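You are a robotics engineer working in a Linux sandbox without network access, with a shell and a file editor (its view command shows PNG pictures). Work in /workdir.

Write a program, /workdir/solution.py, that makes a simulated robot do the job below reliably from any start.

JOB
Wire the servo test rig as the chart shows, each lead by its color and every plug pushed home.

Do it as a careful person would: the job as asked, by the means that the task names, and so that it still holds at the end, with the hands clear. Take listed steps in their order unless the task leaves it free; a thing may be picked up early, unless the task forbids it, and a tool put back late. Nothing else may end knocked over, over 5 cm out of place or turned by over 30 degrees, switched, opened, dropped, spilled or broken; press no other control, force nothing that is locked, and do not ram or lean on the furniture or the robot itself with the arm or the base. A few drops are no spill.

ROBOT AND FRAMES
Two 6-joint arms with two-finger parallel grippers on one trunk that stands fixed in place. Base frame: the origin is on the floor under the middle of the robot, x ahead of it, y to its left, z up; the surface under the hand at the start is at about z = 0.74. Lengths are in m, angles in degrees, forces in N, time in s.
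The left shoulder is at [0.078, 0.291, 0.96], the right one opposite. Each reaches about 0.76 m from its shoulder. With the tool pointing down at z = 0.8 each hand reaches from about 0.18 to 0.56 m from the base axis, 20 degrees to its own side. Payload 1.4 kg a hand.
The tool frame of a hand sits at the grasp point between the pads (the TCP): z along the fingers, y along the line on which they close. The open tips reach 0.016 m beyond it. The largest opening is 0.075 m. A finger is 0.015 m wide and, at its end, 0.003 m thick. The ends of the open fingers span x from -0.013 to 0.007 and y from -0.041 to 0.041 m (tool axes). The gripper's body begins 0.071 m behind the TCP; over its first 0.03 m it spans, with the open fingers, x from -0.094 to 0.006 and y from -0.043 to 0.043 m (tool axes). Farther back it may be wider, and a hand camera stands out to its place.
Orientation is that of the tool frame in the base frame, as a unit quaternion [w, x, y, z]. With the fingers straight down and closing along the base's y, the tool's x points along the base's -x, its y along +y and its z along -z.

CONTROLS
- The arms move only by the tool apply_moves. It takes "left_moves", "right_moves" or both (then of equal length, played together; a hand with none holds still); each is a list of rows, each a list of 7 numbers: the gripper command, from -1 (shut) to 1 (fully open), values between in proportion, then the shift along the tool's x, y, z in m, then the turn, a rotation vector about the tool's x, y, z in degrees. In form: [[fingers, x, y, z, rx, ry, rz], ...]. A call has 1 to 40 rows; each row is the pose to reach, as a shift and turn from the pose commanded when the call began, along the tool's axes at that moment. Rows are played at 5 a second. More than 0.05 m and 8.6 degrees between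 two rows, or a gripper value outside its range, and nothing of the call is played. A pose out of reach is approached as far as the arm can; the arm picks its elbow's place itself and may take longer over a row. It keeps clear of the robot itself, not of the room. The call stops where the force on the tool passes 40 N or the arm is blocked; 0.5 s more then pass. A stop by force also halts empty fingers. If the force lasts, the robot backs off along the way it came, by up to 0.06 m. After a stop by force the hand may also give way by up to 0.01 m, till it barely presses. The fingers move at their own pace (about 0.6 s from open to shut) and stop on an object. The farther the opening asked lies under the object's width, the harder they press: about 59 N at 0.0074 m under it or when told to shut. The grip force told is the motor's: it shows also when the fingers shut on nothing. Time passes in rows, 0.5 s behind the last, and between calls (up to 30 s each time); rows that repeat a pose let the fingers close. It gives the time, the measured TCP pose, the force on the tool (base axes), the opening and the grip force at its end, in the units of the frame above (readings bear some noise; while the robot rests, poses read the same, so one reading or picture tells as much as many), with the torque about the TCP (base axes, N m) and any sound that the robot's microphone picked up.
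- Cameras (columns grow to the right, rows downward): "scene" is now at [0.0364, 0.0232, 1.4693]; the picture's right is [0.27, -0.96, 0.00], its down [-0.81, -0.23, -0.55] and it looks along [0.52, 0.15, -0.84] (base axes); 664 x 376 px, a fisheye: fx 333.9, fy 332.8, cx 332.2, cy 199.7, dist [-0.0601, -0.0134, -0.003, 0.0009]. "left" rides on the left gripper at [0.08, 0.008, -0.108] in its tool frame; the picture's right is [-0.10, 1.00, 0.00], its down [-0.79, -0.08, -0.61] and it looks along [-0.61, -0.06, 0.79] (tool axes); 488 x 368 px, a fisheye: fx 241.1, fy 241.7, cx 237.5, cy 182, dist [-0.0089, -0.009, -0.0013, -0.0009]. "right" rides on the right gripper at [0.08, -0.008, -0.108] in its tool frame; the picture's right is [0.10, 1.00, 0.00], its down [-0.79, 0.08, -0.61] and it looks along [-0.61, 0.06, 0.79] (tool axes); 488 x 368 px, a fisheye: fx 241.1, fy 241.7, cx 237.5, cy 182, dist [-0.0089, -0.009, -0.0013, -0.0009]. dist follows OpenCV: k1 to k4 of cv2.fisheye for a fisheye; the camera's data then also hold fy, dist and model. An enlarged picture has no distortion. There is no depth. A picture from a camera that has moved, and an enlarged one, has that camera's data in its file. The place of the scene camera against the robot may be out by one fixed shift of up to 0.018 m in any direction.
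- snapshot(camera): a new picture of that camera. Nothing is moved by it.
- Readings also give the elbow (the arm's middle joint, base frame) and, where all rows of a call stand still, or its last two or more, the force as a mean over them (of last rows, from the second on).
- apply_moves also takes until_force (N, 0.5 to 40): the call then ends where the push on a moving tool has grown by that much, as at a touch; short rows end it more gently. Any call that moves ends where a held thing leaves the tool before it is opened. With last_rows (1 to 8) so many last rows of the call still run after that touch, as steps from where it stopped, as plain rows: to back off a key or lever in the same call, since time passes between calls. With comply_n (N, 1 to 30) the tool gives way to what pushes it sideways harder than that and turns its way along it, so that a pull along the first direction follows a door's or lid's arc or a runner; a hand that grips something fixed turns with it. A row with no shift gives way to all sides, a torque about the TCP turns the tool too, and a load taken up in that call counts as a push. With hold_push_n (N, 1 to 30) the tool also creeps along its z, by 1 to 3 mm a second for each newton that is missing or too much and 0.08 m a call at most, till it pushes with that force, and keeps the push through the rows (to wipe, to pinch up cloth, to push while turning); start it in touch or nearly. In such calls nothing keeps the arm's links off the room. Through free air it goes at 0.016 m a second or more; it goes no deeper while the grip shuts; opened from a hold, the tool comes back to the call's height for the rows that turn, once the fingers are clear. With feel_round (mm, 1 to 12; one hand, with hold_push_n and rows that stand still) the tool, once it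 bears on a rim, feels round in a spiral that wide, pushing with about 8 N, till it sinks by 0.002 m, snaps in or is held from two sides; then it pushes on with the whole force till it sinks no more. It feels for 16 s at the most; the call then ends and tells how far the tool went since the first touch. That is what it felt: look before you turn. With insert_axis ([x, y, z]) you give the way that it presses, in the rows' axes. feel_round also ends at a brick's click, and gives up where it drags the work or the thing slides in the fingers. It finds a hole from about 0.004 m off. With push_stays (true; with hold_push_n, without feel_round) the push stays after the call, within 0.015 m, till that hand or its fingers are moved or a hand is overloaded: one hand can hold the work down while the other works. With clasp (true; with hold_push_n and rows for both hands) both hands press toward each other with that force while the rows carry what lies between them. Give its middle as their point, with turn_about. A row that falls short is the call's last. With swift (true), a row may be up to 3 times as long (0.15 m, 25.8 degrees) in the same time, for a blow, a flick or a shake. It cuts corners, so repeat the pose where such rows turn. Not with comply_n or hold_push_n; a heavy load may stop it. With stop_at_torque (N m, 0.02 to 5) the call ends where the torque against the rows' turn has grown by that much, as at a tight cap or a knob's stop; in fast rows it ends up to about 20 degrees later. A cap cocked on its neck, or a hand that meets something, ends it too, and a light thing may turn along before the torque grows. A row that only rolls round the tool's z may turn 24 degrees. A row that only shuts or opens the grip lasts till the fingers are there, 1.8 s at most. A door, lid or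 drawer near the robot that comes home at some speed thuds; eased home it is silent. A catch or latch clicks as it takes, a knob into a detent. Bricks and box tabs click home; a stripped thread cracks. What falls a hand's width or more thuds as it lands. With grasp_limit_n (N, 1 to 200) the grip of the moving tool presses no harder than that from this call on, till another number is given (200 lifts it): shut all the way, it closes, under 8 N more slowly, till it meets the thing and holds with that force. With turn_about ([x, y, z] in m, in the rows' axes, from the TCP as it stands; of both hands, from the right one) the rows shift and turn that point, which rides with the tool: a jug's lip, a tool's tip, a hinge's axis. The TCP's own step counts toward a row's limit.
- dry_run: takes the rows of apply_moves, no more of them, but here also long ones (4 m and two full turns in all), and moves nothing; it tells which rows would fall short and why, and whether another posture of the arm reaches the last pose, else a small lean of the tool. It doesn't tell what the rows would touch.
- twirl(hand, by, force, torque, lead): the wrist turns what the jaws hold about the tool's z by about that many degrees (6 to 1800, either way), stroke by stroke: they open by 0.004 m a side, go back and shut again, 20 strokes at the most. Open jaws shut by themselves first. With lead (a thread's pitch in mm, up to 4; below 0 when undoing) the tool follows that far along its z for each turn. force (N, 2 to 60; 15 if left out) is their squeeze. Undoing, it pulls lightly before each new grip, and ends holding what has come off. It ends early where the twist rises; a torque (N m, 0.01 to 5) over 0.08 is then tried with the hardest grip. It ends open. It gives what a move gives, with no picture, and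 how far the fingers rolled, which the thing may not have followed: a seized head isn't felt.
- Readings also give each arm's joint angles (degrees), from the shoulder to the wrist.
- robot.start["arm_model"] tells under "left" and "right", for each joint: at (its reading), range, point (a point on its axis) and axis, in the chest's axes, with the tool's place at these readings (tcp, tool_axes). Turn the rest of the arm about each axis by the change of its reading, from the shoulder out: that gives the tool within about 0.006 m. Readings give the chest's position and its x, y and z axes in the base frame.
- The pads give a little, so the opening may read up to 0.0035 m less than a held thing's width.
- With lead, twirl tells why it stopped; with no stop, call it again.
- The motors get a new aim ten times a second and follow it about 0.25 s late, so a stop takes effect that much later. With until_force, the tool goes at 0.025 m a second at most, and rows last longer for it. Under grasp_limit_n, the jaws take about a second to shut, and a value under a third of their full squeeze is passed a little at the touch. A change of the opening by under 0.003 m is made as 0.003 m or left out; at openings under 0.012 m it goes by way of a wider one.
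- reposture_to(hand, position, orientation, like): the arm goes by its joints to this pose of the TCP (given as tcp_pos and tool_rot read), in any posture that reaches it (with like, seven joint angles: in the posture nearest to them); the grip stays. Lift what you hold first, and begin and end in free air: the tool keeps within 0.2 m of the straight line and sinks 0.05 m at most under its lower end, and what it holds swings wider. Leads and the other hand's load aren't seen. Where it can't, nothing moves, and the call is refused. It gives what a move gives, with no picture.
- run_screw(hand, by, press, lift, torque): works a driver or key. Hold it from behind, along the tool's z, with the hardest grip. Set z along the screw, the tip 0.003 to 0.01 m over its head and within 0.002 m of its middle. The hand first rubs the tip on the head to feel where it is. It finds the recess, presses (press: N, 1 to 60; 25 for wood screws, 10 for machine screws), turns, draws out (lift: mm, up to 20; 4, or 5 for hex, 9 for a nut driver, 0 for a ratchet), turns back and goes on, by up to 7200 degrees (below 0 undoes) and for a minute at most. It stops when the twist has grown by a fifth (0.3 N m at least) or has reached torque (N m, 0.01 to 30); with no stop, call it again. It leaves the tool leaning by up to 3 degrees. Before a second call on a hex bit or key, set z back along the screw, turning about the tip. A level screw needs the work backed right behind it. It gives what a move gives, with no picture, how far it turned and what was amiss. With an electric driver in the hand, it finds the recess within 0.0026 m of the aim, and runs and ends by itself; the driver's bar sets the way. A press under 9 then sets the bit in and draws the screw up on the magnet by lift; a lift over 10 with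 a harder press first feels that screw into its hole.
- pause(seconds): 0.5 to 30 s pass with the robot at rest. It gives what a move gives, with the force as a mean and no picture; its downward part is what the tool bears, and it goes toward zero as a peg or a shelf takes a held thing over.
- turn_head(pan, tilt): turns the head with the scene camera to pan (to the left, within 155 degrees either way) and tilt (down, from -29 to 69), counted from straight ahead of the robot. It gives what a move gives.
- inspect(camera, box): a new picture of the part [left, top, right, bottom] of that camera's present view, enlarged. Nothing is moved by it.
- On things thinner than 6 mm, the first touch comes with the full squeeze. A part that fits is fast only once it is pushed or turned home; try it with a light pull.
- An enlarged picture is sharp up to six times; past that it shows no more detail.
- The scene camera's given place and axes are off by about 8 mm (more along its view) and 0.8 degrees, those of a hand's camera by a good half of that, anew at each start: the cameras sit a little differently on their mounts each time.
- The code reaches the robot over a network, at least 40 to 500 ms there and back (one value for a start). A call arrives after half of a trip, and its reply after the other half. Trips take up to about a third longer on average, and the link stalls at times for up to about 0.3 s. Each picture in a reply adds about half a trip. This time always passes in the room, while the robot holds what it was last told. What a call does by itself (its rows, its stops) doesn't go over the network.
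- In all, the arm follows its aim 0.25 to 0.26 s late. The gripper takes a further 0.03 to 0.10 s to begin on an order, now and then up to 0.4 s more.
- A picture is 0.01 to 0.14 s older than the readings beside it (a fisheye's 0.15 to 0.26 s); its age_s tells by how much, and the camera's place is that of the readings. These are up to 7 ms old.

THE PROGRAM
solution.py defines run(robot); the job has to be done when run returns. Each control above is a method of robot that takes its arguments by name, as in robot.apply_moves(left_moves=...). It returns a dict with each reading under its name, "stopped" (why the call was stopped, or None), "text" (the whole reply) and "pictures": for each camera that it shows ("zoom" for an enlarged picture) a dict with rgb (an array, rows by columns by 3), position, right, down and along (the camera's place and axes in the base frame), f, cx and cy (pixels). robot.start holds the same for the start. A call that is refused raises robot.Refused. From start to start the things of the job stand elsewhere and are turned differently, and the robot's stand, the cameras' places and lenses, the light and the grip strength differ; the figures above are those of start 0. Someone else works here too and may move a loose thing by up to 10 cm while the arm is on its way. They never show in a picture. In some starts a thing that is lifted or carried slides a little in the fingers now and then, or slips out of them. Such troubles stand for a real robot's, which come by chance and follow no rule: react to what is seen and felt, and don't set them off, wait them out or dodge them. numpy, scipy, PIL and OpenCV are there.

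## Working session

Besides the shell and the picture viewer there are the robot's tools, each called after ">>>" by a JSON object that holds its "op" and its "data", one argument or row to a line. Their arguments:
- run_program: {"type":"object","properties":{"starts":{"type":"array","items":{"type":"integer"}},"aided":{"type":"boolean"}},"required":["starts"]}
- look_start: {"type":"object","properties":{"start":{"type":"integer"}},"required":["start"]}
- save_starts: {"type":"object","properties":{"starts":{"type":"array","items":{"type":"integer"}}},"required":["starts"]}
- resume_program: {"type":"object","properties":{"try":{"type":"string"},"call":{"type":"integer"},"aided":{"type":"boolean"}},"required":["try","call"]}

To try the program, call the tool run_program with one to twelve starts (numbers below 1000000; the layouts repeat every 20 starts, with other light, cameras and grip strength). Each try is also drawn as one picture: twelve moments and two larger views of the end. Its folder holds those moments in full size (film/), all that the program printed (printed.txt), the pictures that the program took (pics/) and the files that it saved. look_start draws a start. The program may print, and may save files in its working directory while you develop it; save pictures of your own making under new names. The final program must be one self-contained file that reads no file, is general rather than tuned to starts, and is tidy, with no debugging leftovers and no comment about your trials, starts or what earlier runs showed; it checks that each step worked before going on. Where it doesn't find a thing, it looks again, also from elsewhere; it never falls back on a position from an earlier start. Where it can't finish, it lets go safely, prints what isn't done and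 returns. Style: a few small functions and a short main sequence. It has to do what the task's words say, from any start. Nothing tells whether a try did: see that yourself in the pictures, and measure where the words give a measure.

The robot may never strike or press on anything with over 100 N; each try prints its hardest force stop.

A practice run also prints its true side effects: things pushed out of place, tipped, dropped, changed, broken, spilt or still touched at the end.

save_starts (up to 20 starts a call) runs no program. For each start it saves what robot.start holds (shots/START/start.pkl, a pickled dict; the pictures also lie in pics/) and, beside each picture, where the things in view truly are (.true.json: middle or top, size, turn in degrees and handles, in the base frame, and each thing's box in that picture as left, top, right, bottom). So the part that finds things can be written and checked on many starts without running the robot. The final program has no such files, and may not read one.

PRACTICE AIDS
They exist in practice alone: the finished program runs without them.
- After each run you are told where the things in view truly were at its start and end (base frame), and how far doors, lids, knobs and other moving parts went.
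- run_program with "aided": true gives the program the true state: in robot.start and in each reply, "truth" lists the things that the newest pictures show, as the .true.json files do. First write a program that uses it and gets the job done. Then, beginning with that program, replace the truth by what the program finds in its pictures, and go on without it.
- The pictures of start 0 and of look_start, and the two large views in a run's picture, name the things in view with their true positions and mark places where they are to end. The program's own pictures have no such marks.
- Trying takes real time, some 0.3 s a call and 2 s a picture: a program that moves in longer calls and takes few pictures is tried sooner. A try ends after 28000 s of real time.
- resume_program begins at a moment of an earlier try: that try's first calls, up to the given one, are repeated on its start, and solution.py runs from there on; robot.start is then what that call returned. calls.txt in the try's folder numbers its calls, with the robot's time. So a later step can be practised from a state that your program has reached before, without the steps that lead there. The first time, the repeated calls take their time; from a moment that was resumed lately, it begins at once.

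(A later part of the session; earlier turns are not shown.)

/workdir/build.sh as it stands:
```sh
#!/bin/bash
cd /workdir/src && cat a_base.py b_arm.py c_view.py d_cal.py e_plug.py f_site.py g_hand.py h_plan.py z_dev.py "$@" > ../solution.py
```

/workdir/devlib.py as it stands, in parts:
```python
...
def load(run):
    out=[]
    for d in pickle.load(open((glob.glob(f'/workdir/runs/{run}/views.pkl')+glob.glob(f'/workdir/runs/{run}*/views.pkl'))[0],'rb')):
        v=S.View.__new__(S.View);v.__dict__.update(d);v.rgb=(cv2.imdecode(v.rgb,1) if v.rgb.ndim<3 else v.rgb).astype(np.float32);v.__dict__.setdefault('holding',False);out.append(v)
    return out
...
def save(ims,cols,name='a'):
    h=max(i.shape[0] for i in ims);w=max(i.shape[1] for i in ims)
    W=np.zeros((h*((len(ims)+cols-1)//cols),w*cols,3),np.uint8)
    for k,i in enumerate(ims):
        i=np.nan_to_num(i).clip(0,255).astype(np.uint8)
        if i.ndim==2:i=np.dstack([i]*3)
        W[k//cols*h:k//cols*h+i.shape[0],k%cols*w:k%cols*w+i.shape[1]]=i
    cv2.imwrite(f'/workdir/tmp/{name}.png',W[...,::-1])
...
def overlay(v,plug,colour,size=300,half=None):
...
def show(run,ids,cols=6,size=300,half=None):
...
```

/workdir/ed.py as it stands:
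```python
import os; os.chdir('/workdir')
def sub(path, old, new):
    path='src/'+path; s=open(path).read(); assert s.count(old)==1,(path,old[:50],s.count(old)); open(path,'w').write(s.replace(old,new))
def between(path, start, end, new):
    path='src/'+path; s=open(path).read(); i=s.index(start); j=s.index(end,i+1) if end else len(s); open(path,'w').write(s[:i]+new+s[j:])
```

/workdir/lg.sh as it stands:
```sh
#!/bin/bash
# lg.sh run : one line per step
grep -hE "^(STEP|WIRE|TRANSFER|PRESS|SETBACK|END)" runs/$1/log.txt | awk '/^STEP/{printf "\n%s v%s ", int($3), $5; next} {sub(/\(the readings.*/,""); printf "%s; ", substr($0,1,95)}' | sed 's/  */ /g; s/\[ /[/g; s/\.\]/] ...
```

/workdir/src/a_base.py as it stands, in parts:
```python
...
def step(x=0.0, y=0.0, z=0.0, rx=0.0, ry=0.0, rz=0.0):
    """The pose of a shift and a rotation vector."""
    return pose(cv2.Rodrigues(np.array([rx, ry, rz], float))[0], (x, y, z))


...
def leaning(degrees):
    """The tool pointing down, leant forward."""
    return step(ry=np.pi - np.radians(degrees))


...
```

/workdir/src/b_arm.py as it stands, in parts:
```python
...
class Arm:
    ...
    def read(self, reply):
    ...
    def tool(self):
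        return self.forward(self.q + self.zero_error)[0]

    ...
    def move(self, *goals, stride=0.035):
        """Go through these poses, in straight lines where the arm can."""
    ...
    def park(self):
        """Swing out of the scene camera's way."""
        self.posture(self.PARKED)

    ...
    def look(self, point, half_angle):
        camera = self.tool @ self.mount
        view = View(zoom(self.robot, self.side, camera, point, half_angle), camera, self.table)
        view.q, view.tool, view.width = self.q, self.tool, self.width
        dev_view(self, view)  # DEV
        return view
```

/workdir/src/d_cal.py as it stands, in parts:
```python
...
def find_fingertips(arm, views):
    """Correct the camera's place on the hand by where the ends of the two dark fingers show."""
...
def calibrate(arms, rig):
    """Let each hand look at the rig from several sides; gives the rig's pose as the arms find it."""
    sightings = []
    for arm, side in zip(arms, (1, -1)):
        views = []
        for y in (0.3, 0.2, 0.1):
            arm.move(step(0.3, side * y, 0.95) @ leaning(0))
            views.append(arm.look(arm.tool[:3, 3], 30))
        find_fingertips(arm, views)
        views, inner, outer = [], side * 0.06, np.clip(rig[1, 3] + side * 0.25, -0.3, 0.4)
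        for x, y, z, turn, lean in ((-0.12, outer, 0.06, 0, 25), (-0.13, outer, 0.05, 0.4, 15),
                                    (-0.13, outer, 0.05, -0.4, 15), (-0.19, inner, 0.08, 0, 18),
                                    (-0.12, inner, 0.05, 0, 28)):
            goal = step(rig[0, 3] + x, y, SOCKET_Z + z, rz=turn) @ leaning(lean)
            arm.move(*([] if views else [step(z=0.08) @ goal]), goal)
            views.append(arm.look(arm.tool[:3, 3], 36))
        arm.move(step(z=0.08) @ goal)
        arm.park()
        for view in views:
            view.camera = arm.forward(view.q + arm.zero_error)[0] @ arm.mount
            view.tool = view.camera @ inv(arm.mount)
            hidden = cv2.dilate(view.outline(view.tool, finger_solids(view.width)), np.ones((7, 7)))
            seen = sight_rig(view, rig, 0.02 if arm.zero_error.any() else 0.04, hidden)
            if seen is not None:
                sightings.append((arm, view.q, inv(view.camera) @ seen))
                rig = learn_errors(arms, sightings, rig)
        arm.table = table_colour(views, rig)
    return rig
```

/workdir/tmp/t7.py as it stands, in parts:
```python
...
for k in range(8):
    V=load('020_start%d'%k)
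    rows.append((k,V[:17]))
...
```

```bash
cd /workdir && cat > tmp/e4.py <<'E'
from ed import *
sub('d_cal.py','''        views = []
        for y in (0.3, 0.2, 0.1):
            arm.move(step(0.3, side * y, 0.95) @ leaning(0))
            views.append(arm.look(arm.tool[:3, 3], 30))
        find_fingertips(arm, views)
''','')
sub('d_cal.py','''        arm.park()
''','''        arm.park()
        find_fingertips(arm, views)
''')
E
python3 tmp/e4.py; ./build.sh; cat > res.py <<'E'
import sys,re,glob
for f in sorted(glob.glob('runs/%s*/log.txt'%sys.argv[1])):
    k=f.split('start')[1].split('/')[0]; out=''; L=open(f).read().split('\n'); first=True
    for i,l in enumerate(L):
        if l.startswith(('WIRE','PRESS')): first=True
        if 'RESULT' in l:
            w=l.replace('[',' ').replace(']',' ').split()
            aim=list(map(float,w[7:9])); end=list(map(float,w[10:13]))
            if first: out+='\n %s %s %s%s:'%(k,w[1][0],w[2][:3],w[3]); first=False
            out+=' %s(%.1f %.1f|%.1f %.1f %.1f)'%('OK' if w[5]=='True' else 'x',*aim,*end)
    print(out,end='')
print()
E
python3 res.py 020 | grep -vE "^ [3457] r" | cut -c1-150 | head -70
```

```text
 0 r gre9: OK(-0.2 -0.2|-1.6 0.1 -0.0)
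 0 r gre8: OK(-0.2 0.9|-2.0 -0.1 0.7)
 0 l red0: x(0.6 -0.7|-13.1 -0.8 -3.8) x(-0.5 -0.3|-12.9 -1.6 -3.2) x(-0.4 -2.4|-12.6 -1.5 -5.0) OK(-0.3 2.3|-3.1 -0.3 0.8)
 0 l red1: x(0.5 0.2|-12.8 0.1 -3.0) OK(0.1 0.4|-3.5 0.1 0.8)
 0 r whi5: x(-0.4 -0.5|-12.3 -2.9 -3.6) x(-0.1 -0.6|-12.5 -3.2 -3.3) x(0.1 -1.7|-12.6 -2.4 -5.0) x(0.5 1.8|-12.9 -3.7 -0.5) x(0.3 0.7|-13.0 -1.6 -4.3)
 0 r yel10: x(-2.2 6.5|16.2 -0.5 24.9)
 0 l ora4: x(-0.4 0.3|-13.6 1.2 -3.5) x(0.5 0.1|-13.5 2.5 -2.7) x(-0.5 -2.4|-13.6 1.7 -6.0) OK(-0.7 2.4|-4.6 0.2 1.0)
 0 l ora2: x(-0.0 -0.2|-11.7 -0.0 -3.5)
 1 l red0: x(0.5 -1.2|-9.9 -0.0 -2.6) OK(-0.2 -0.2|-0.9 0.1 -0.2)
 1 l red1: OK(0.1 0.5|-3.7 0.2 1.0)
 1 r blu7: OK(0.3 0.8|-1.7 -0.5 0.7)
 1 r blu6: x(-0.4 0.1|-17.4 -2.5 -4.0) OK(0.5 0.8|-3.6 -0.3 1.7)
 1 r gre8: x(-0.4 -0.3|-15.6 -2.6 -3.2) OK(0.0 0.7|-1.0 -0.2 1.0)
 1 r gre9: x(0.3 0.3|-14.9 -0.8 -2.8) OK(-0.1 -0.2|-2.0 -0.1 0.9)
 1 l whi3: x(-0.7 -0.3|-15.8 1.9 -4.1)
 1 l whi5: x(-0.5 -0.2|-11.8 1.4 -3.2) x(-0.1 0.6|-11.9 1.7 -3.3) x(0.3 -2.1|-11.9 1.6 -4.1) OK(0.1 0.9|-3.0 0.0 0.7)
 1 l whi3: x(0.3 -0.0|-10.2 2.4 -2.2) x(0.6 -0.7|-10.7 2.9 -1.8)
 1 l whi3: x(-0.4 -0.1|-11.1 1.6 -1.9)
 1 l whi3: x(0.0 -0.7|-10.8 1.9 -2.6)
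 1 l whi3: x(0.2 0.3|-10.4 2.3 -2.8) x(-0.3 -0.9|-9.2 2.0 -1.2) x(0.2 -1.8|-11.5 2.4 -4.3) OK(0.2 0.8|-1.2 1.3 1.3)
 1 l ora2: x(-0.3 0.5|-12.6 1.2 -0.9)
 1 l ora2: x(-0.6 0.4|-10.9 0.6 -0.5)
 1 l ora2: OK(-0.5 0.7|-2.3 1.6 1.4)
 1 r yel11: x(-0.5 -0.0|-15.7 0.1 -3.3) x(0.4 0.4|-7.2 -0.5 0.8) x(-0.5 0.8|-6.4 -0.6 0.9)
 2 l red0: x(0.2 -1.1|-13.1 -1.2 -4.9) x(0.4 0.4|-12.1 -1.0 -2.6) x(-0.3 -1.4|-13.1 -1.7 -5.2) OK(0.2 2.4|-4.1 0.1 0.4)
 2 l red1: x(-0.0 0.8|-12.0 -0.4 -2.4) x(0.2 -0.3|-11.0 -0.7 -0.3)
 2 l red1: x(-0.6 -0.2|-12.0 -0.5 -2.7) x(-0.6 -0.4|-12.0 -0.9 -3.0) x(-0.1 -1.7|-12.1 -0.3 -3.4) OK(-0.0 1.7|-2.9 0.1 0.4)
 2 r gre8: x(-0.1 0.8|-15.9 -1.8 -2.3) x(-0.2 0.2|-16.0 -1.7 -2.3) x(-0.1 -1.7|-16.1 -1.6 -4.1) OK(0.5 2.8|-3.2 -0.4 1.6)
 2 r gre9: x(-0.1 -0.3|-16.1 -1.1 -3.9) x(-0.4 0.4|-16.2 -1.7 -2.1) x(-0.0 -2.1|-16.3 -1.7 -6.5) OK(-0.1 1.1|-3.5 -0.0 1.7)
 2 l ora4: x(-0.3 -0.6|-12.9 0.9 -3.1)
 2 l ora2: OK(-0.6 -0.3|-0.5 -0.0 0.3)
 2 l ora4: x(-0.1 0.2|-13.2 1.4 -2.6) x(0.6 -0.1|-13.3 2.5 -2.9) x(-0.2 -0.9|-13.2 1.6 -4.8) OK(0.3 1.4|-4.5 0.4 0.6)
 2 l whi3: x(-0.4 0.6|-10.9 1.9 -0.4) x(0.6 -0.4|-11.7 2.8 -2.2) x(0.3 -1.3|-9.6 1.9 -1.9) x(-0.3 2.2|-9.7 1.2 1.2) x(0.5 -0.1|-12.8 3.2 -2.6)
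 2 l whi5: x(-0.4 0.5|-12.3 1.0 -2.3) x(0.7 -1.1|-11.9 1.9 -2.6) x(-0.2 -1.7|-12.1 1.9 -3.5) x(0.2 1.8|-12.6 2.8 -0.7)
 2 r yel11: x(-0.6 -0.1|-17.0 -0.4 -4.3) x(-0.5 -0.0|-16.6 -0.1 -4.1)
 2 l whi5: x(-0.3 1.0|-12.7 2.1 -2.6) x(-0.5 0.1|-12.9 1.9 -2.2) x(-0.0 -2.5|-12.9 2.2 -5.1) OK(-0.1 2.2|-3.8 0.5 1.4)
 3 l red0: OK(0.0 0.4|2.0 0.1 -0.2)
 3 l red1: x(-0.5 -0.3|-11.3 -2.5 -2.9) OK(-0.6 -0.2|-2.0 0.0 0.4)
 3 l whi3: x(-0.5 0.1|-12.9 -0.1 -2.4) x(-0.8 0.5|-12.9 -0.8 -2.9) x(0.6 -1.6|-12.7 0.7 -4.6) OK(-0.8 2.2|-2.1 0.3 3.2)
 3 l whi5: x(-0.1 0.7|-13.0 2.2 -2.1) x(0.6 0.4|-13.1 2.0 -3.8) x(-0.2 -1.3|-13.3 1.6 -4.0) x(0.7 2.0|-13.4 2.5 -1.1) x(0.2 -0.5|-13.6 2.5 -3.1)
 3 l whi5: x(-0.4 -0.6|-12.4 0.8 -4.5) x(0.2 0.5|-12.6 2.0 -2.1) x(-0.4 -2.1|-12.6 1.4 -5.0) OK(-0.2 2.2|-3.8 0.0 1.0)
 3 l ora4: x(0.5 -1.2|-10.8 2.7 -3.4) OK(0.6 1.2|1.1 -0.2 4.4)
 3 l ora2: x(0.7 -0.4|1.8 2.0 6.7) x(2.0 6.7|1.1 1.8 7.6)
 3 l ora2: x(0.5 0.8|-0.6 0.6 6.0) x(0.6 6.0|-0.8 0.1 7.4)
 3 l blu7: OK(-0.3 0.8|0.5 0.0 0.2)
 4 l gre8: OK(0.3 -0.2|2.6 0.3 -0.7)
 4 l red0: OK(0.2 -0.5|1.7 0.2 -0.2)
 4 l red1: x(0.1 0.2|-14.0 -1.9 -2.5) x(-0.3 -0.3|-14.1 -3.0 -2.9) x(0.2 -1.7|-14.1 -2.0 -5.2) x(-0.5 1.1|-14.1 -2.8 -2.2) x(0.6 0.5|-14.2 -1.7 -2.2)
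 4 l red1: x(-0.7 -0.0|-11.7 -2.5 -2.2) x(-0.7 -0.6|-11.7 -2.2 -2.4) x(-0.4 -2.7|-11.7 -1.2 -4.5) OK(-0.2 1.7|-2.5 0.1 0.8)
 4 l ora2: x(-0.2 0.0|-12.9 -1.3 -3.1) x(-0.7 -0.1|-12.7 -1.9 -2.8) x(-0.3 -2.2|-12.9 -1.4 -4.7) OK(0.6 2.8|-3.5 -0.0 1.0)
 4 l ora4: x(-0.4 -0.3|-15.2 1.0 -1.4) x(0.3 0.9|-12.6 0.7 -1.4) x(0.6 -1.8|-12.8 0.9 -4.4) OK(0.1 2.7|-4.2 0.5 1.5)
 4 l whi3: x(-0.1 -0.6|-10.9 -0.8 -1.8) x(-0.6 -0.5|-10.9 -1.3 -2.4) x(0.4 -2.2|-10.4 -0.8 -4.1) x(-0.7 1.7|-10.2 -1.9 1.0) x(0.2 0.1|-10.6 -0.8 -0.5)
 4 l whi3: x(-0.0 -0.9|-11.1 -0.8 -2.3) x(0.3 -0.4|-11.8 -0.7 -1.8)
 4 l whi3: x(-0.0 0.6|-10.6 -1.1 -0.4) x(0.2 -0.5|-11.7 -0.7 -2.1) x(-0.3 -1.4|-10.0 -0.7 -2.0)
 4 l blu7: OK(-0.8 1.2|1.6 0.2 -0.0)
 5 l red0: OK(-0.2 0.3|-0.9 -0.0 0.5)
 5 l red1: x(-0.2 0.6|-11.3 -0.5 -2.5) x(-0.0 -0.1|-11.8 -0.2 -2.2) x(0.3 -2.2|-11.8 0.3 -3.9) OK(0.4 2.0|-2.6 0.2 0.9)
 5 l ora2: x(0.7 -0.4|-11.5 0.9 -2.1) x(-0.6 0.3|-11.5 0.4 0.2) x(-0.9 -2.4|-11.6 -0.8 -3.9) OK(-0.1 1.7|-2.3 -0.0 0.6)
 5 l ora4: x(-0.1 0.4|-12.9 1.7 -1.9) x(0.8 -0.2|-13.0 2.2 -2.6) x(0.0 -2.5|-12.9 2.3 -5.1) OK(0.1 2.0|-4.9 0.6 1.1)
 6 r gre9: OK(0.7 0.7|-3.2 0.1 0.9)
 6 r gre8: OK(0.2 0.8|-2.1 -0.4 0.3)
 6 l red0: x(0.1 -0.1|-12.2 -1.7 -2.9) x(-0.1 0.4|-12.1 -1.4 -2.2) x(0.2 -1.6|-11.4 -1.3 -4.3) OK(-0.0 3.0|-1.9 -0.6 0.9)
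 6 l red1: OK(0.3 1.0|-2.3 0.0 0.8)
 6 l ora4: x(-0.6 0.5|-12.1 0.6 -2.2) x(0.4 -0.2|-12.1 1.2 -2.2)
 6 l blu7: OK(-0.1 -0.9|0.2 0.1 0.2)
 6 r blu6: x(1.0 -1.1|-18.5 -1.8 -5.3) x(0.3 0.1|-17.3 -3.5 -3.2) x(0.1 -2.4|-17.5 -2.6 -6.6) OK(-0.2 2.4|-4.6 -0.2 2.7)
 6 l ora2: x(0.3 0.4|-13.0 0.1 -3.1) x(-0.2 -0.9|-13.0 -0.1 -5.4) x(0.4 -2.4|-10.7 -0.5 -2.8) OK(-0.4 2.1|-4.2 -0.2 3.4)
 6 l ora4: OK(-0.2 0.4|-3.2 -0.2 0.5)
 6 r yel10: x(0.2 -0.0|-15.8 -1.4 -3.1)
```

```bash
cd /workdir && for k in 0 1; do ./lg.sh 020_start$k | sed 's/SETBACK [a-z]* /!! /; s/the [a-z]* plug //; s/bearing /b/' | cut -c1-130; done
```

```text
72 v17 WIRE green [-114 -240] -> 9 right b15; 
136 v28 WIRE green [-71 -139] -> 8 right b22; 
190 v39 TRANSFER blue [-187 280] -> [-105 400] -1 left 0; !! out of reach; 
206 v43 TRANSFER blue [-187 280] -> [-105 400] -1 left 0; 
242 v50 WIRE red [-97 248] -> 0 left b10; 
352 v76 WIRE red [-62 201] -> 1 left b2; 
424 v94 TRANSFER white [-102 -345] -> [-105 -460] -1 right 0; 
461 v100 TRANSFER white [-95 -285] -> [-85 -200] -1 right 0; 
500 v106 TRANSFER white [-124 -338] -> [-105 -400] -1 right 0; 
533 v112 WIRE yellow [-115 44] -> 11 right b0; !! the sockets do not show; 
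581 v120 WIRE white [-97 -398] -> 5 right b38; !! does not go in; 
734 v151 WIRE white [-105 15] -> 3 left b-15; !! the fingers do not get round the white plug; 
789 v158 WIRE white [-104 15] -> 3 left b-15; !! is not where it was; 
816 v163 WIRE white [-105 15] -> 3 left b-15; !! the fingers do not get round the white plug; 
872 v170 TRANSFER yellow [-180 -177] -> [-125 -300] -58 right 3; 
923 v176 PRESS yellow 10 right; !! is not where it was; 
943 v180 PRESS yellow 10 right; 
991 v192 TRANSFER yellow [-80 -131] -> [-125 -340] 85 right 2; 
1032 v198 TRANSFER yellow [-140 -347] -> [-105 -280] -1 right 1; !! out of reach; 
1065 v202 TRANSFER yellow [-140 -347] -> [-105 -280] -1 right 1; !! out of reach; 
1097 v206 WIRE white [-106 10] -> 3 left b-15; !! the fingers do not get round the white plug; 
1150 v213 TRANSFER yellow [-140 -347] -> [-105 -280] -1 right 1; !! out of reach; 
1183 v217 TRANSFER blue [-149 255] -> [-105 320] -1 left 0; 
1221 v224 WIRE orange [-50 -105] -> 4 left b-24; 
1344 v250 WIRE orange [-123 -26] -> 2 left b-5; !! has slid in the fingers; 
1400 v257 WIRE orange [-114 226] -> 2 left b-5; !! the fingers do not get round the orange plug; 
1462 v271 WIRE orange [-114 226] -> 2 left b-5; !! has slid in the fingers; 
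1513 v281 WIRE orange [-114 224] -> 2 left b-5; !! has slid in the fingers; END t 1574.1; 

72 v17 TRANSFER blue [-162 364] -> [-105 460] -1 left 0; 
121 v23 TRANSFER blue [-159 298] -> [-105 400] -1 left 0; 
159 v29 WIRE red [-53 295] -> 0 left b4; 
240 v47 WIRE red [-67 234] -> 1 left b-5; 
286 v58 TRANSFER orange [-70 -152] -> [-65 -380] -1 right 0; 
326 v64 TRANSFER blue [-98 397] -> [-125 -120] -1 left 0; 
365 v70 WIRE blue [-127 -114] -> 7 right b22; 
429 v83 WIRE blue [-224 14] -> 6 right b29; 
510 v99 TRANSFER white [-136 -377] -> [-105 -460] -1 right 0; 
543 v105 WIRE green [-75 -216] -> 8 right b16; 
613 v121 WIRE green [-56 -283] -> 9 right b8; 
692 v137 TRANSFER white [-139 -313] -> [-165 -400] -1 right 0; 
724 v143 TRANSFER orange [-172 -282] -> [-125 -180] -1 right 0; 
761 v149 TRANSFER white [-154 -325] -> [-165 -400] -1 right 0; 
795 v155 WIRE yellow [-107 45] -> 11 right b-7; !! has slid in the fingers; 
839 v163 TRANSFER white [-158 -397] -> [-125 20] -1 right 0; 
880 v170 WIRE white [-124 14] -> 3 left b-21; !! does not line up; 
1008 v186 WIRE white [-163 11] -> 5 left b-34; 
1141 v213 WIRE white [-63 124] -> 3 left b-21; !! has slid in the fingers; 
1225 v230 WIRE white [-95 144] -> 3 left b-21; !! has slid in the fingers; 
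1285 v242 WIRE white [-96 141] -> 3 left b-21; !! has slid in the fingers; 
1345 v254 WIRE white [-98 136] -> 3 left b-21; 
1482 v283 TRANSFER orange [-121 -179] -> [-125 180] -1 right 0; !! out of reach; 
1529 v290 WIRE orange [-101 190] -> 2 left b-11; !! has slid in the fingers; 
1588 v302 WIRE orange [-101 222] -> 2 left b-11; !! has slid in the fingers; 
1643 v315 TRANSFER yellow [-177 5] -> [-125 -340] -1 right 1; !! out of reach; 
1661 v319 WIRE orange [-106 225] -> 2 left b-11; 
1721 v331 TRANSFER yellow [-178 4] -> [-125 -340] 56 right 3; !! the fingers do not get round the yellow plug; 
1795 v338 TRANSFER yellow [-172 6] -> [-125 -340] -1 right 1; 
1846 v345 WIRE orange [-134 4] -> 4 left b-30; !! the sockets do not show; 
1895 v354 WIRE orange [-55 57] -> 4 left b-30; !! the sockets do not show; 
1935 v362 WIRE orange [-54 56] -> 4 left b-30; !! the sockets do not show; 
1976 v370 WIRE orange [-57 58] -> 4 left b-30; !! the sockets do not show; 
2017 v378 WIRE yellow [-112 -347] -> 11 right b-7; !! has slid in the fingers; END t 2104.0; 
```

```bash
cd /workdir && grep -B3 "sockets do not show" runs/020_start[0126]/log.txt | grep -E "rig fit" | cut -c1-140; grep -A12 "WIRE white \[-105.*15" runs/020_start0/log.txt | head -14 | cut -c1-140; cat > tmp/t5.py <<'E'
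from devlib import *
ims=[]
for run,ids in (('020_start0',[119,154,155,156,157,177]),('020_start1',[352,353,361,334,335,337])):
    show(run,ids,6,270); ims.append(cv2.imread('tmp/a.png')[...,::-1])
save(ims,1)
E
./py tmp/t5.py
```

```text
runs/020_start0/log.txt-   rig fit 119 11 11 med 0.021 bias 0.23 [ 1.59  0.72 -1.01  0.01  0.16 -0.51]
runs/020_start1/log.txt-   rig fit 353 5 6 med 0.112 bias -0.01 [-0.18 -0.43 -0.21 -0.06  0.3   0.5 ]
runs/020_start1/log.txt-   rig fit 361 9 9 med 0.080 bias 0.73 [-1.09 -0.44  0.06 -0.12  0.07 -0.17]
runs/020_start1/log.txt-   rig fit 369 9 9 med 0.049 bias -0.41 [ 0.41  0.71  1.07 -0.11  0.11 -0.24]
runs/020_start1/log.txt-   rig fit 377 8 8 med 0.034 bias -0.05 [ 1.2   1.29 -0.62  0.02 -0.02 -0.65]
runs/020_start2/log.txt-   rig fit 258 11 11 med 0.050 bias 0.15 [-1.87 -0.64  0.22  0.06  0.25 -0.17]
runs/020_start2/log.txt-   rig fit 304 11 11 med 0.036 bias 0.15 [-0.13 -0.12 -0.5   0.76 -0.13 -0.23]
runs/020_start2/log.txt-   rig fit 377 10 10 med 0.026 bias 0.15 [ 0.64  0.28 -0.42  0.05  0.26 -0.45]
runs/020_start2/log.txt-   rig fit 417 8 8 med 0.038 bias 0.17 [ 0.3  -1.3  -0.01  0.48 -0.13  0.4 ]
runs/020_start2/log.txt-   rig fit 425 9 9 med 0.027 bias 0.20 [-1.15 -5.33 -0.97  0.5   0.4   1.96]
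runs/020_start2/log.txt-   rig fit 433 11 11 med 0.044 bias 0.17 [ 3.49 -1.98 -0.64  0.05  0.09 -0.17]
runs/020_start6/log.txt-   rig fit 295 6 6 med 0.012 bias -0.00 [-0.26 -0.41  0.26  0.42 -0.   -0.16]
runs/020_start6/log.txt-   rig fit 303 5 5 med 0.016 bias -0.00 [-0.03  0.   -0.08  0.43  0.   -0.11]
runs/020_start6/log.txt-   rig fit 311 7 7 med 0.014 bias 0.09 [-0.65 -0.06 -0.02  0.45 -0.01 -0.11]
runs/020_start6/log.txt-   rig fit 319 5 5 med 0.030 bias 0.54 [-0.64 -1.33 -1.36 -0.07 -0.04  0.  ]
runs/020_start6/log.txt-   rig fit 327 9 9 med 0.067 bias 0.47 [-1.21 -3.1  -1.57  0.25 -0.41  1.44]
WIRE white [-105.   15.] -> 3 left bearing -15
   find2 #154 white score 0.81 share 0.66 [426.04  70.5  731.05] [-0.42 -0.1 ] 51.1
   find2 #155 white score 0.52 share 0.49 [429.93  77.16 732.14] [-4.59 19.65] 50.8
   pick miss 0 [-12.59  -4.17  10.54  -0.34 -20.11  -0.07]
   find1 #156 white score 0.82 share 0.75 [429.83  73.39 735.33] [-0.36 17.98] 51.3
   pick miss 4 [ 1.81  1.91  7.22  0.07  1.69 -0.42]
   find1 #157 white score 0.86 share 0.79 [429.38  73.62 736.91] [ 0.65 14.93] 51.8
   pick miss 8 [-0.82 -0.79  5.11  0.07  2.98 -0.66]
SETBACK white the fingers do not get round the white plug
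STEP t 789.5 view 158 wired [0, 1, 8, 9]
   red seats [0.96 0.94] []
   orange seats [0.19 0.19] [(0.99, -53, -41, 3), (0.98, -50, -105, 3)]
   white seats [0.23 0.35] [(0.94, -104, 15, 55), (0.93, -104, -190, -57)]
--
```

View /workdir/tmp/a.png

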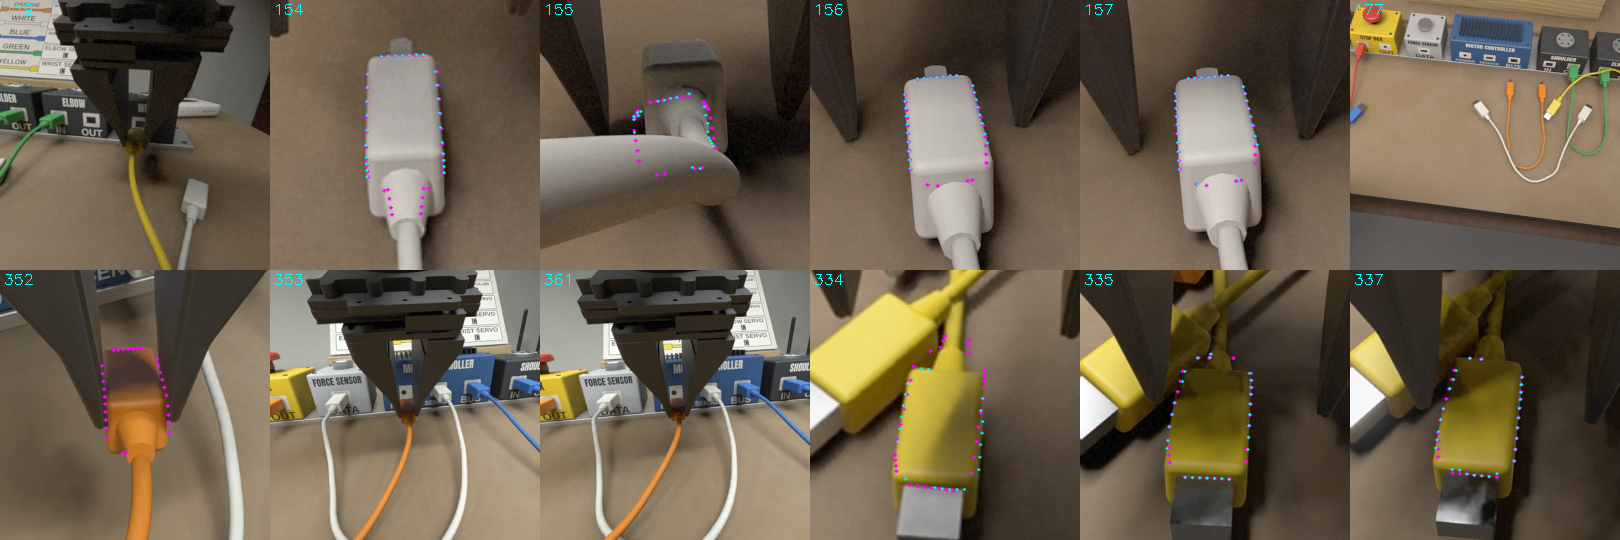

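```bash
cd /workdir && cat > tmp/t5.py <<'E'
from devlib import *
import re
ims=[]
for k in range(8):
    L=open('runs/020_start%d/log.txt'%k).read().split('\n'); V=None
    for i,l in enumerate(L):
        if 'has slid' in l:
            j=i
            while not L[j].startswith('WIRE'): j-=1
            holds=[x for x in L[j:i] if 'hold #' in x]
            if len(holds)==1:
                V=V or load('020_start%d'%k); n=int(re.search(r'#(\d+)',holds[0]).group(1)); v=V[n]
                w=[x for x in L[j:i] if x.startswith('   hold [')][0]
                print(k,n,v.side,holds[0].split('[')[0][10:],re.sub(' +',' ',w))
                im=overlay(v,v.plug,v.colour,200,0.024*v.f/0.135).copy(); cv2.putText(im,'%d/%d'%(k,n),(3,14),0,0.5,(0,255,255),1); ims.append(im)
save(ims,8)
E
./py tmp/t5.py; grep -h -B2 "out of reach" runs/020_start[0126]/log.txt | cut -c1-110 | grep -v '^--' | head -30
```

```text
0 256 left 56 orange score 5.70 share -0.10   hold [-0.29 0. -3.16 -0. 13.76 0. ] 0.0128
0 280 left 80 orange score 8.10 share 1.20   hold [ 0.78 -0. -5.57 0. 17.67 -0. ] 0.0128
1 162 right 62 yellow score 0.90 share -4.40   hold [ 4.91 0. 0.28 -0. 13.43 0. ] 0.0156
3 79 right 9 green score 2.10 share -9.00   hold [12.13 0. 1.11 0. 26.75 0. ] 0.0161
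4 51 right 1 green score 1.10 share -4.30   hold [ 6.76 -0. 1.2 -0. 16.41 -0. ] 0.0161
4 108 right 08 green score 1.20 share -6.40   hold [ 6.92 0. 0.89 -0. 14.26 -0. ] 0.0161
4 221 right 21 green score 0.90 share -5.40   hold [ 8.14 0. -0.03 0. 15.44 0. ] 0.0161
7 116 right 16 green score 0.80 share -4.70   hold [ 2.5 0. -1.42 -0. 10.43 -0. ] 0.016
7 167 right 67 green score 0.30 share -4.20   hold [ 2.65 -0. -0.74 0. 11.35 -0. ] 0.0158
7 228 left 28 white score 6.80 share 1.30   hold [-0.52 -0. -5.95 -0. 12.98 -0. ] 0.016
7 235 left 35 white score 6.20 share 0.30   hold [ 0.27 0. -5.1 0. 14.15 0. ] 0.0158
TRANSFER blue [-187.  280.] -> [-105.  400.] -1 left 0
   find1 #42 blue score 0.99 share 0.98 [338.73 322.3  747.59] [ 0.4  -0.34] 13.9
SETBACK blue out of reach
TRANSFER yellow [-140. -347.] -> [-105. -280.] -1 right 1
   find1 #201 yellow score 0.75 share 0.95 [ 346.48 -316.76  748.38] [-0.44 -0.52] 127.1
SETBACK yellow out of reach
TRANSFER yellow [-140. -347.] -> [-105. -280.] -1 right 1
   find1 #205 yellow score 0.74 share 0.84 [ 344.76 -316.26  747.98] [-0.45 -0.28] 127.0
SETBACK yellow out of reach
TRANSFER yellow [-140. -347.] -> [-105. -280.] -1 right 1
   find1 #216 yellow score 0.74 share 0.95 [ 346.45 -316.64  748.32] [-0.54 -0.48] 127.0
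SETBACK yellow out of reach
   width 0.0128
   truth [ 399. -180.  748.] 28.0 90 believed [ 392.98 -185.49  748.09]
   !! right 1524.6 ["right hand out of reach, approached as far as the arm can: row 34 (row 34: the arm can't 
   laid [415.41 180.41 823.8 ]
SETBACK orange out of reach
TRANSFER yellow [-177.    5.] -> [-125. -340.] -1 right 1
   find1 #318 yellow score 0.73 share 0.95 [341.76   2.97 754.51] [ 0.03 -0.64] -72.0
SETBACK yellow out of reach
   find2 #132 blue score 0.70 share 0.61 [342.05 214.26 757.37] [-21.52  11.89] 67.5
   pick miss 0 [ 15.65   4.01   0.22  -0.87 -14.75  12.62]
SETBACK blue out of reach
   find2 #138 blue score 0.82 share 0.64 [344.41 222.48 753.21] [-10.91  15.09] 78.5
   pick miss 4 [ 12.55   5.1    2.71  -0.31 -18.64   9.24]
SETBACK blue out of reach
```

View /workdir/tmp/a.png

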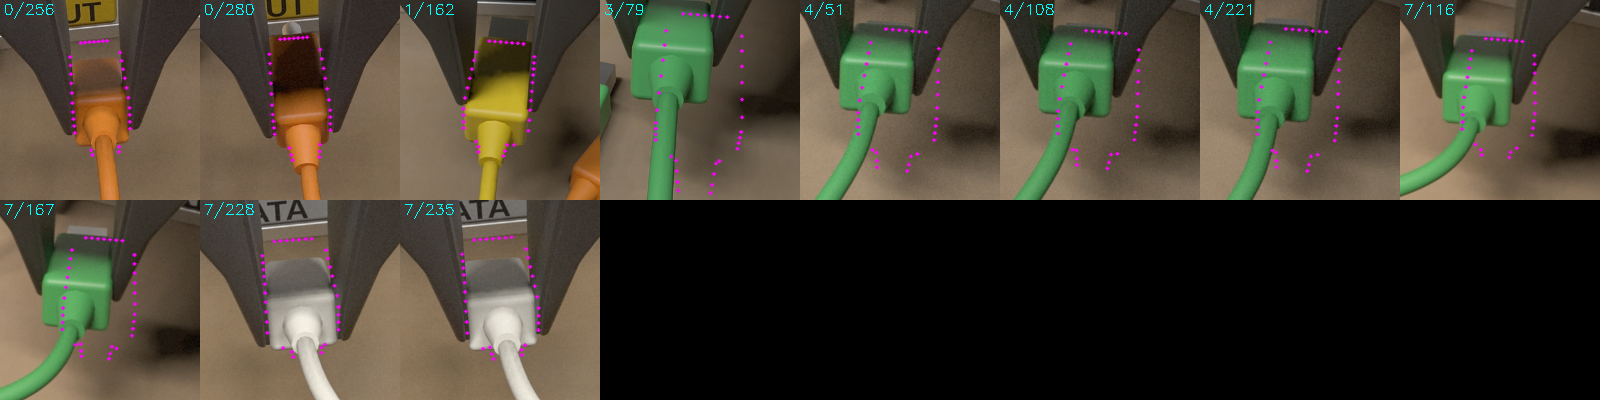

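```bash
cd /workdir && grep -h -A1 "row 34" runs/020_start1/log.txt | cut -c1-330; grep -B7 "found no way" runs/020*/log.txt | cut -c1-200; grep -h -B16 "does not line up" runs/020_start1/log.txt | cut -c1-130 | tail -14; cat > tmp/t9.py <<'E'
import glob,numpy as np
n=[];p=[]
for f in glob.glob('runs/020*/log.txt'):
    c=0
    for l in open(f):
        if l.startswith('   line'): c+=1
        if 'swung' in l or 'line up' in l: n.append(c); c=0
        if 'pick miss' in l: last=int(l.split()[2])
        if l.startswith('   width'): p.append(last)
print(np.bincount(n),np.bincount(p))
E
python3 tmp/t9.py
```

```text
   !! right 1524.6 ["right hand out of reach, approached as far as the arm can: row 34 (row 34: the arm can't take that pose from this posture; short by 0.004 m and 1.0 degrees)"]
   laid [415.41 180.41 823.8 ]
runs/020_start3/log.txt-   line [ 0.23 -0.12  0.11  0.03  0.17 -0.08] hit [-1.86 -1.01]
runs/020_start3/log.txt-   line [ 0.19  0.11 -0.16  0.18 -0.06 -0.04] hit [-2.48 -0.11]
runs/020_start3/log.txt-   line [ 0.21  0.01 -0.06 -0.07 -0.22 -0.25] hit [-3.31 -0.59]
runs/020_start3/log.txt-   line [ 0.14 -0.2   0.18 -0.02 -0.08  0.01] hit [-1.96 -1.2 ]
runs/020_start3/log.txt-   line [ 0.27 -0.22  0.42 -0.35  0.2   0.07] hit [-2.34 -0.77]
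runs/020_start3/log.txt-   line [ 0.27 -0.17  0.07  0.12  0.27  0.3 ] hit [-2.03 -1.56]
runs/020_start3/log.txt-   laid [458.98 -21.1  754.87]
runs/020_start3/log.txt:SETBACK green it found no way there; nothing moved
   line [ 0.03  0.57 -0.28 -0.49 -0.22 -0.15] hit [1.04 3.21]
   line [-0.29 -0.41 -0.17  0.47  0.03 -0.16] hit [-2.88 -2.84]
   line [-0.04  0.41  0.4  -1.31 -0.06  0.06] hit [-0.15  3.84]
   line [ 0.06  0.42  0.33 -1.33 -0.28 -0.03] hit [1.57 3.6 ]
   line [-0.05  0.49  0.03 -0.85 -0.27 -0.  ] hit [0.48 3.46]
   line [ 0.1  -1.05 -0.43  1.24  0.6  -0.03] hit [-1.21 -8.26]
   line [-0.06  0.61 -0.34 -0.27 -0.08 -0.13] hit [-0.32  3.46]
   line [-0.3   0.43  0.56 -0.96 -0.33  0.17] hit [-1.54  4.72]
   line [ 0.05 -0.9  -0.23  0.87  0.55 -0.19] hit [-1.58 -6.75]
   line [-0.08  0.53 -0.11 -0.69 -0.49 -0.21] hit [0.94 3.43]
   line [ 0.04  0.45  0.1  -0.96 -0.17  0.18] hit [1.08 3.25]
   line [ 0.07  0.44  0.04 -0.91 -0.21 -0.03] hit [1.36 2.99]
   laid [474.84 138.23 752.18]
SETBACK white the white plug does not line up
[ 0  0 63 49 30 23 16  4  5  2  0  1  0  0  0  4  0  0  0  0  0  0  0  1] [ 7 89 35 29  5 11  2  2  1  3  1]
```

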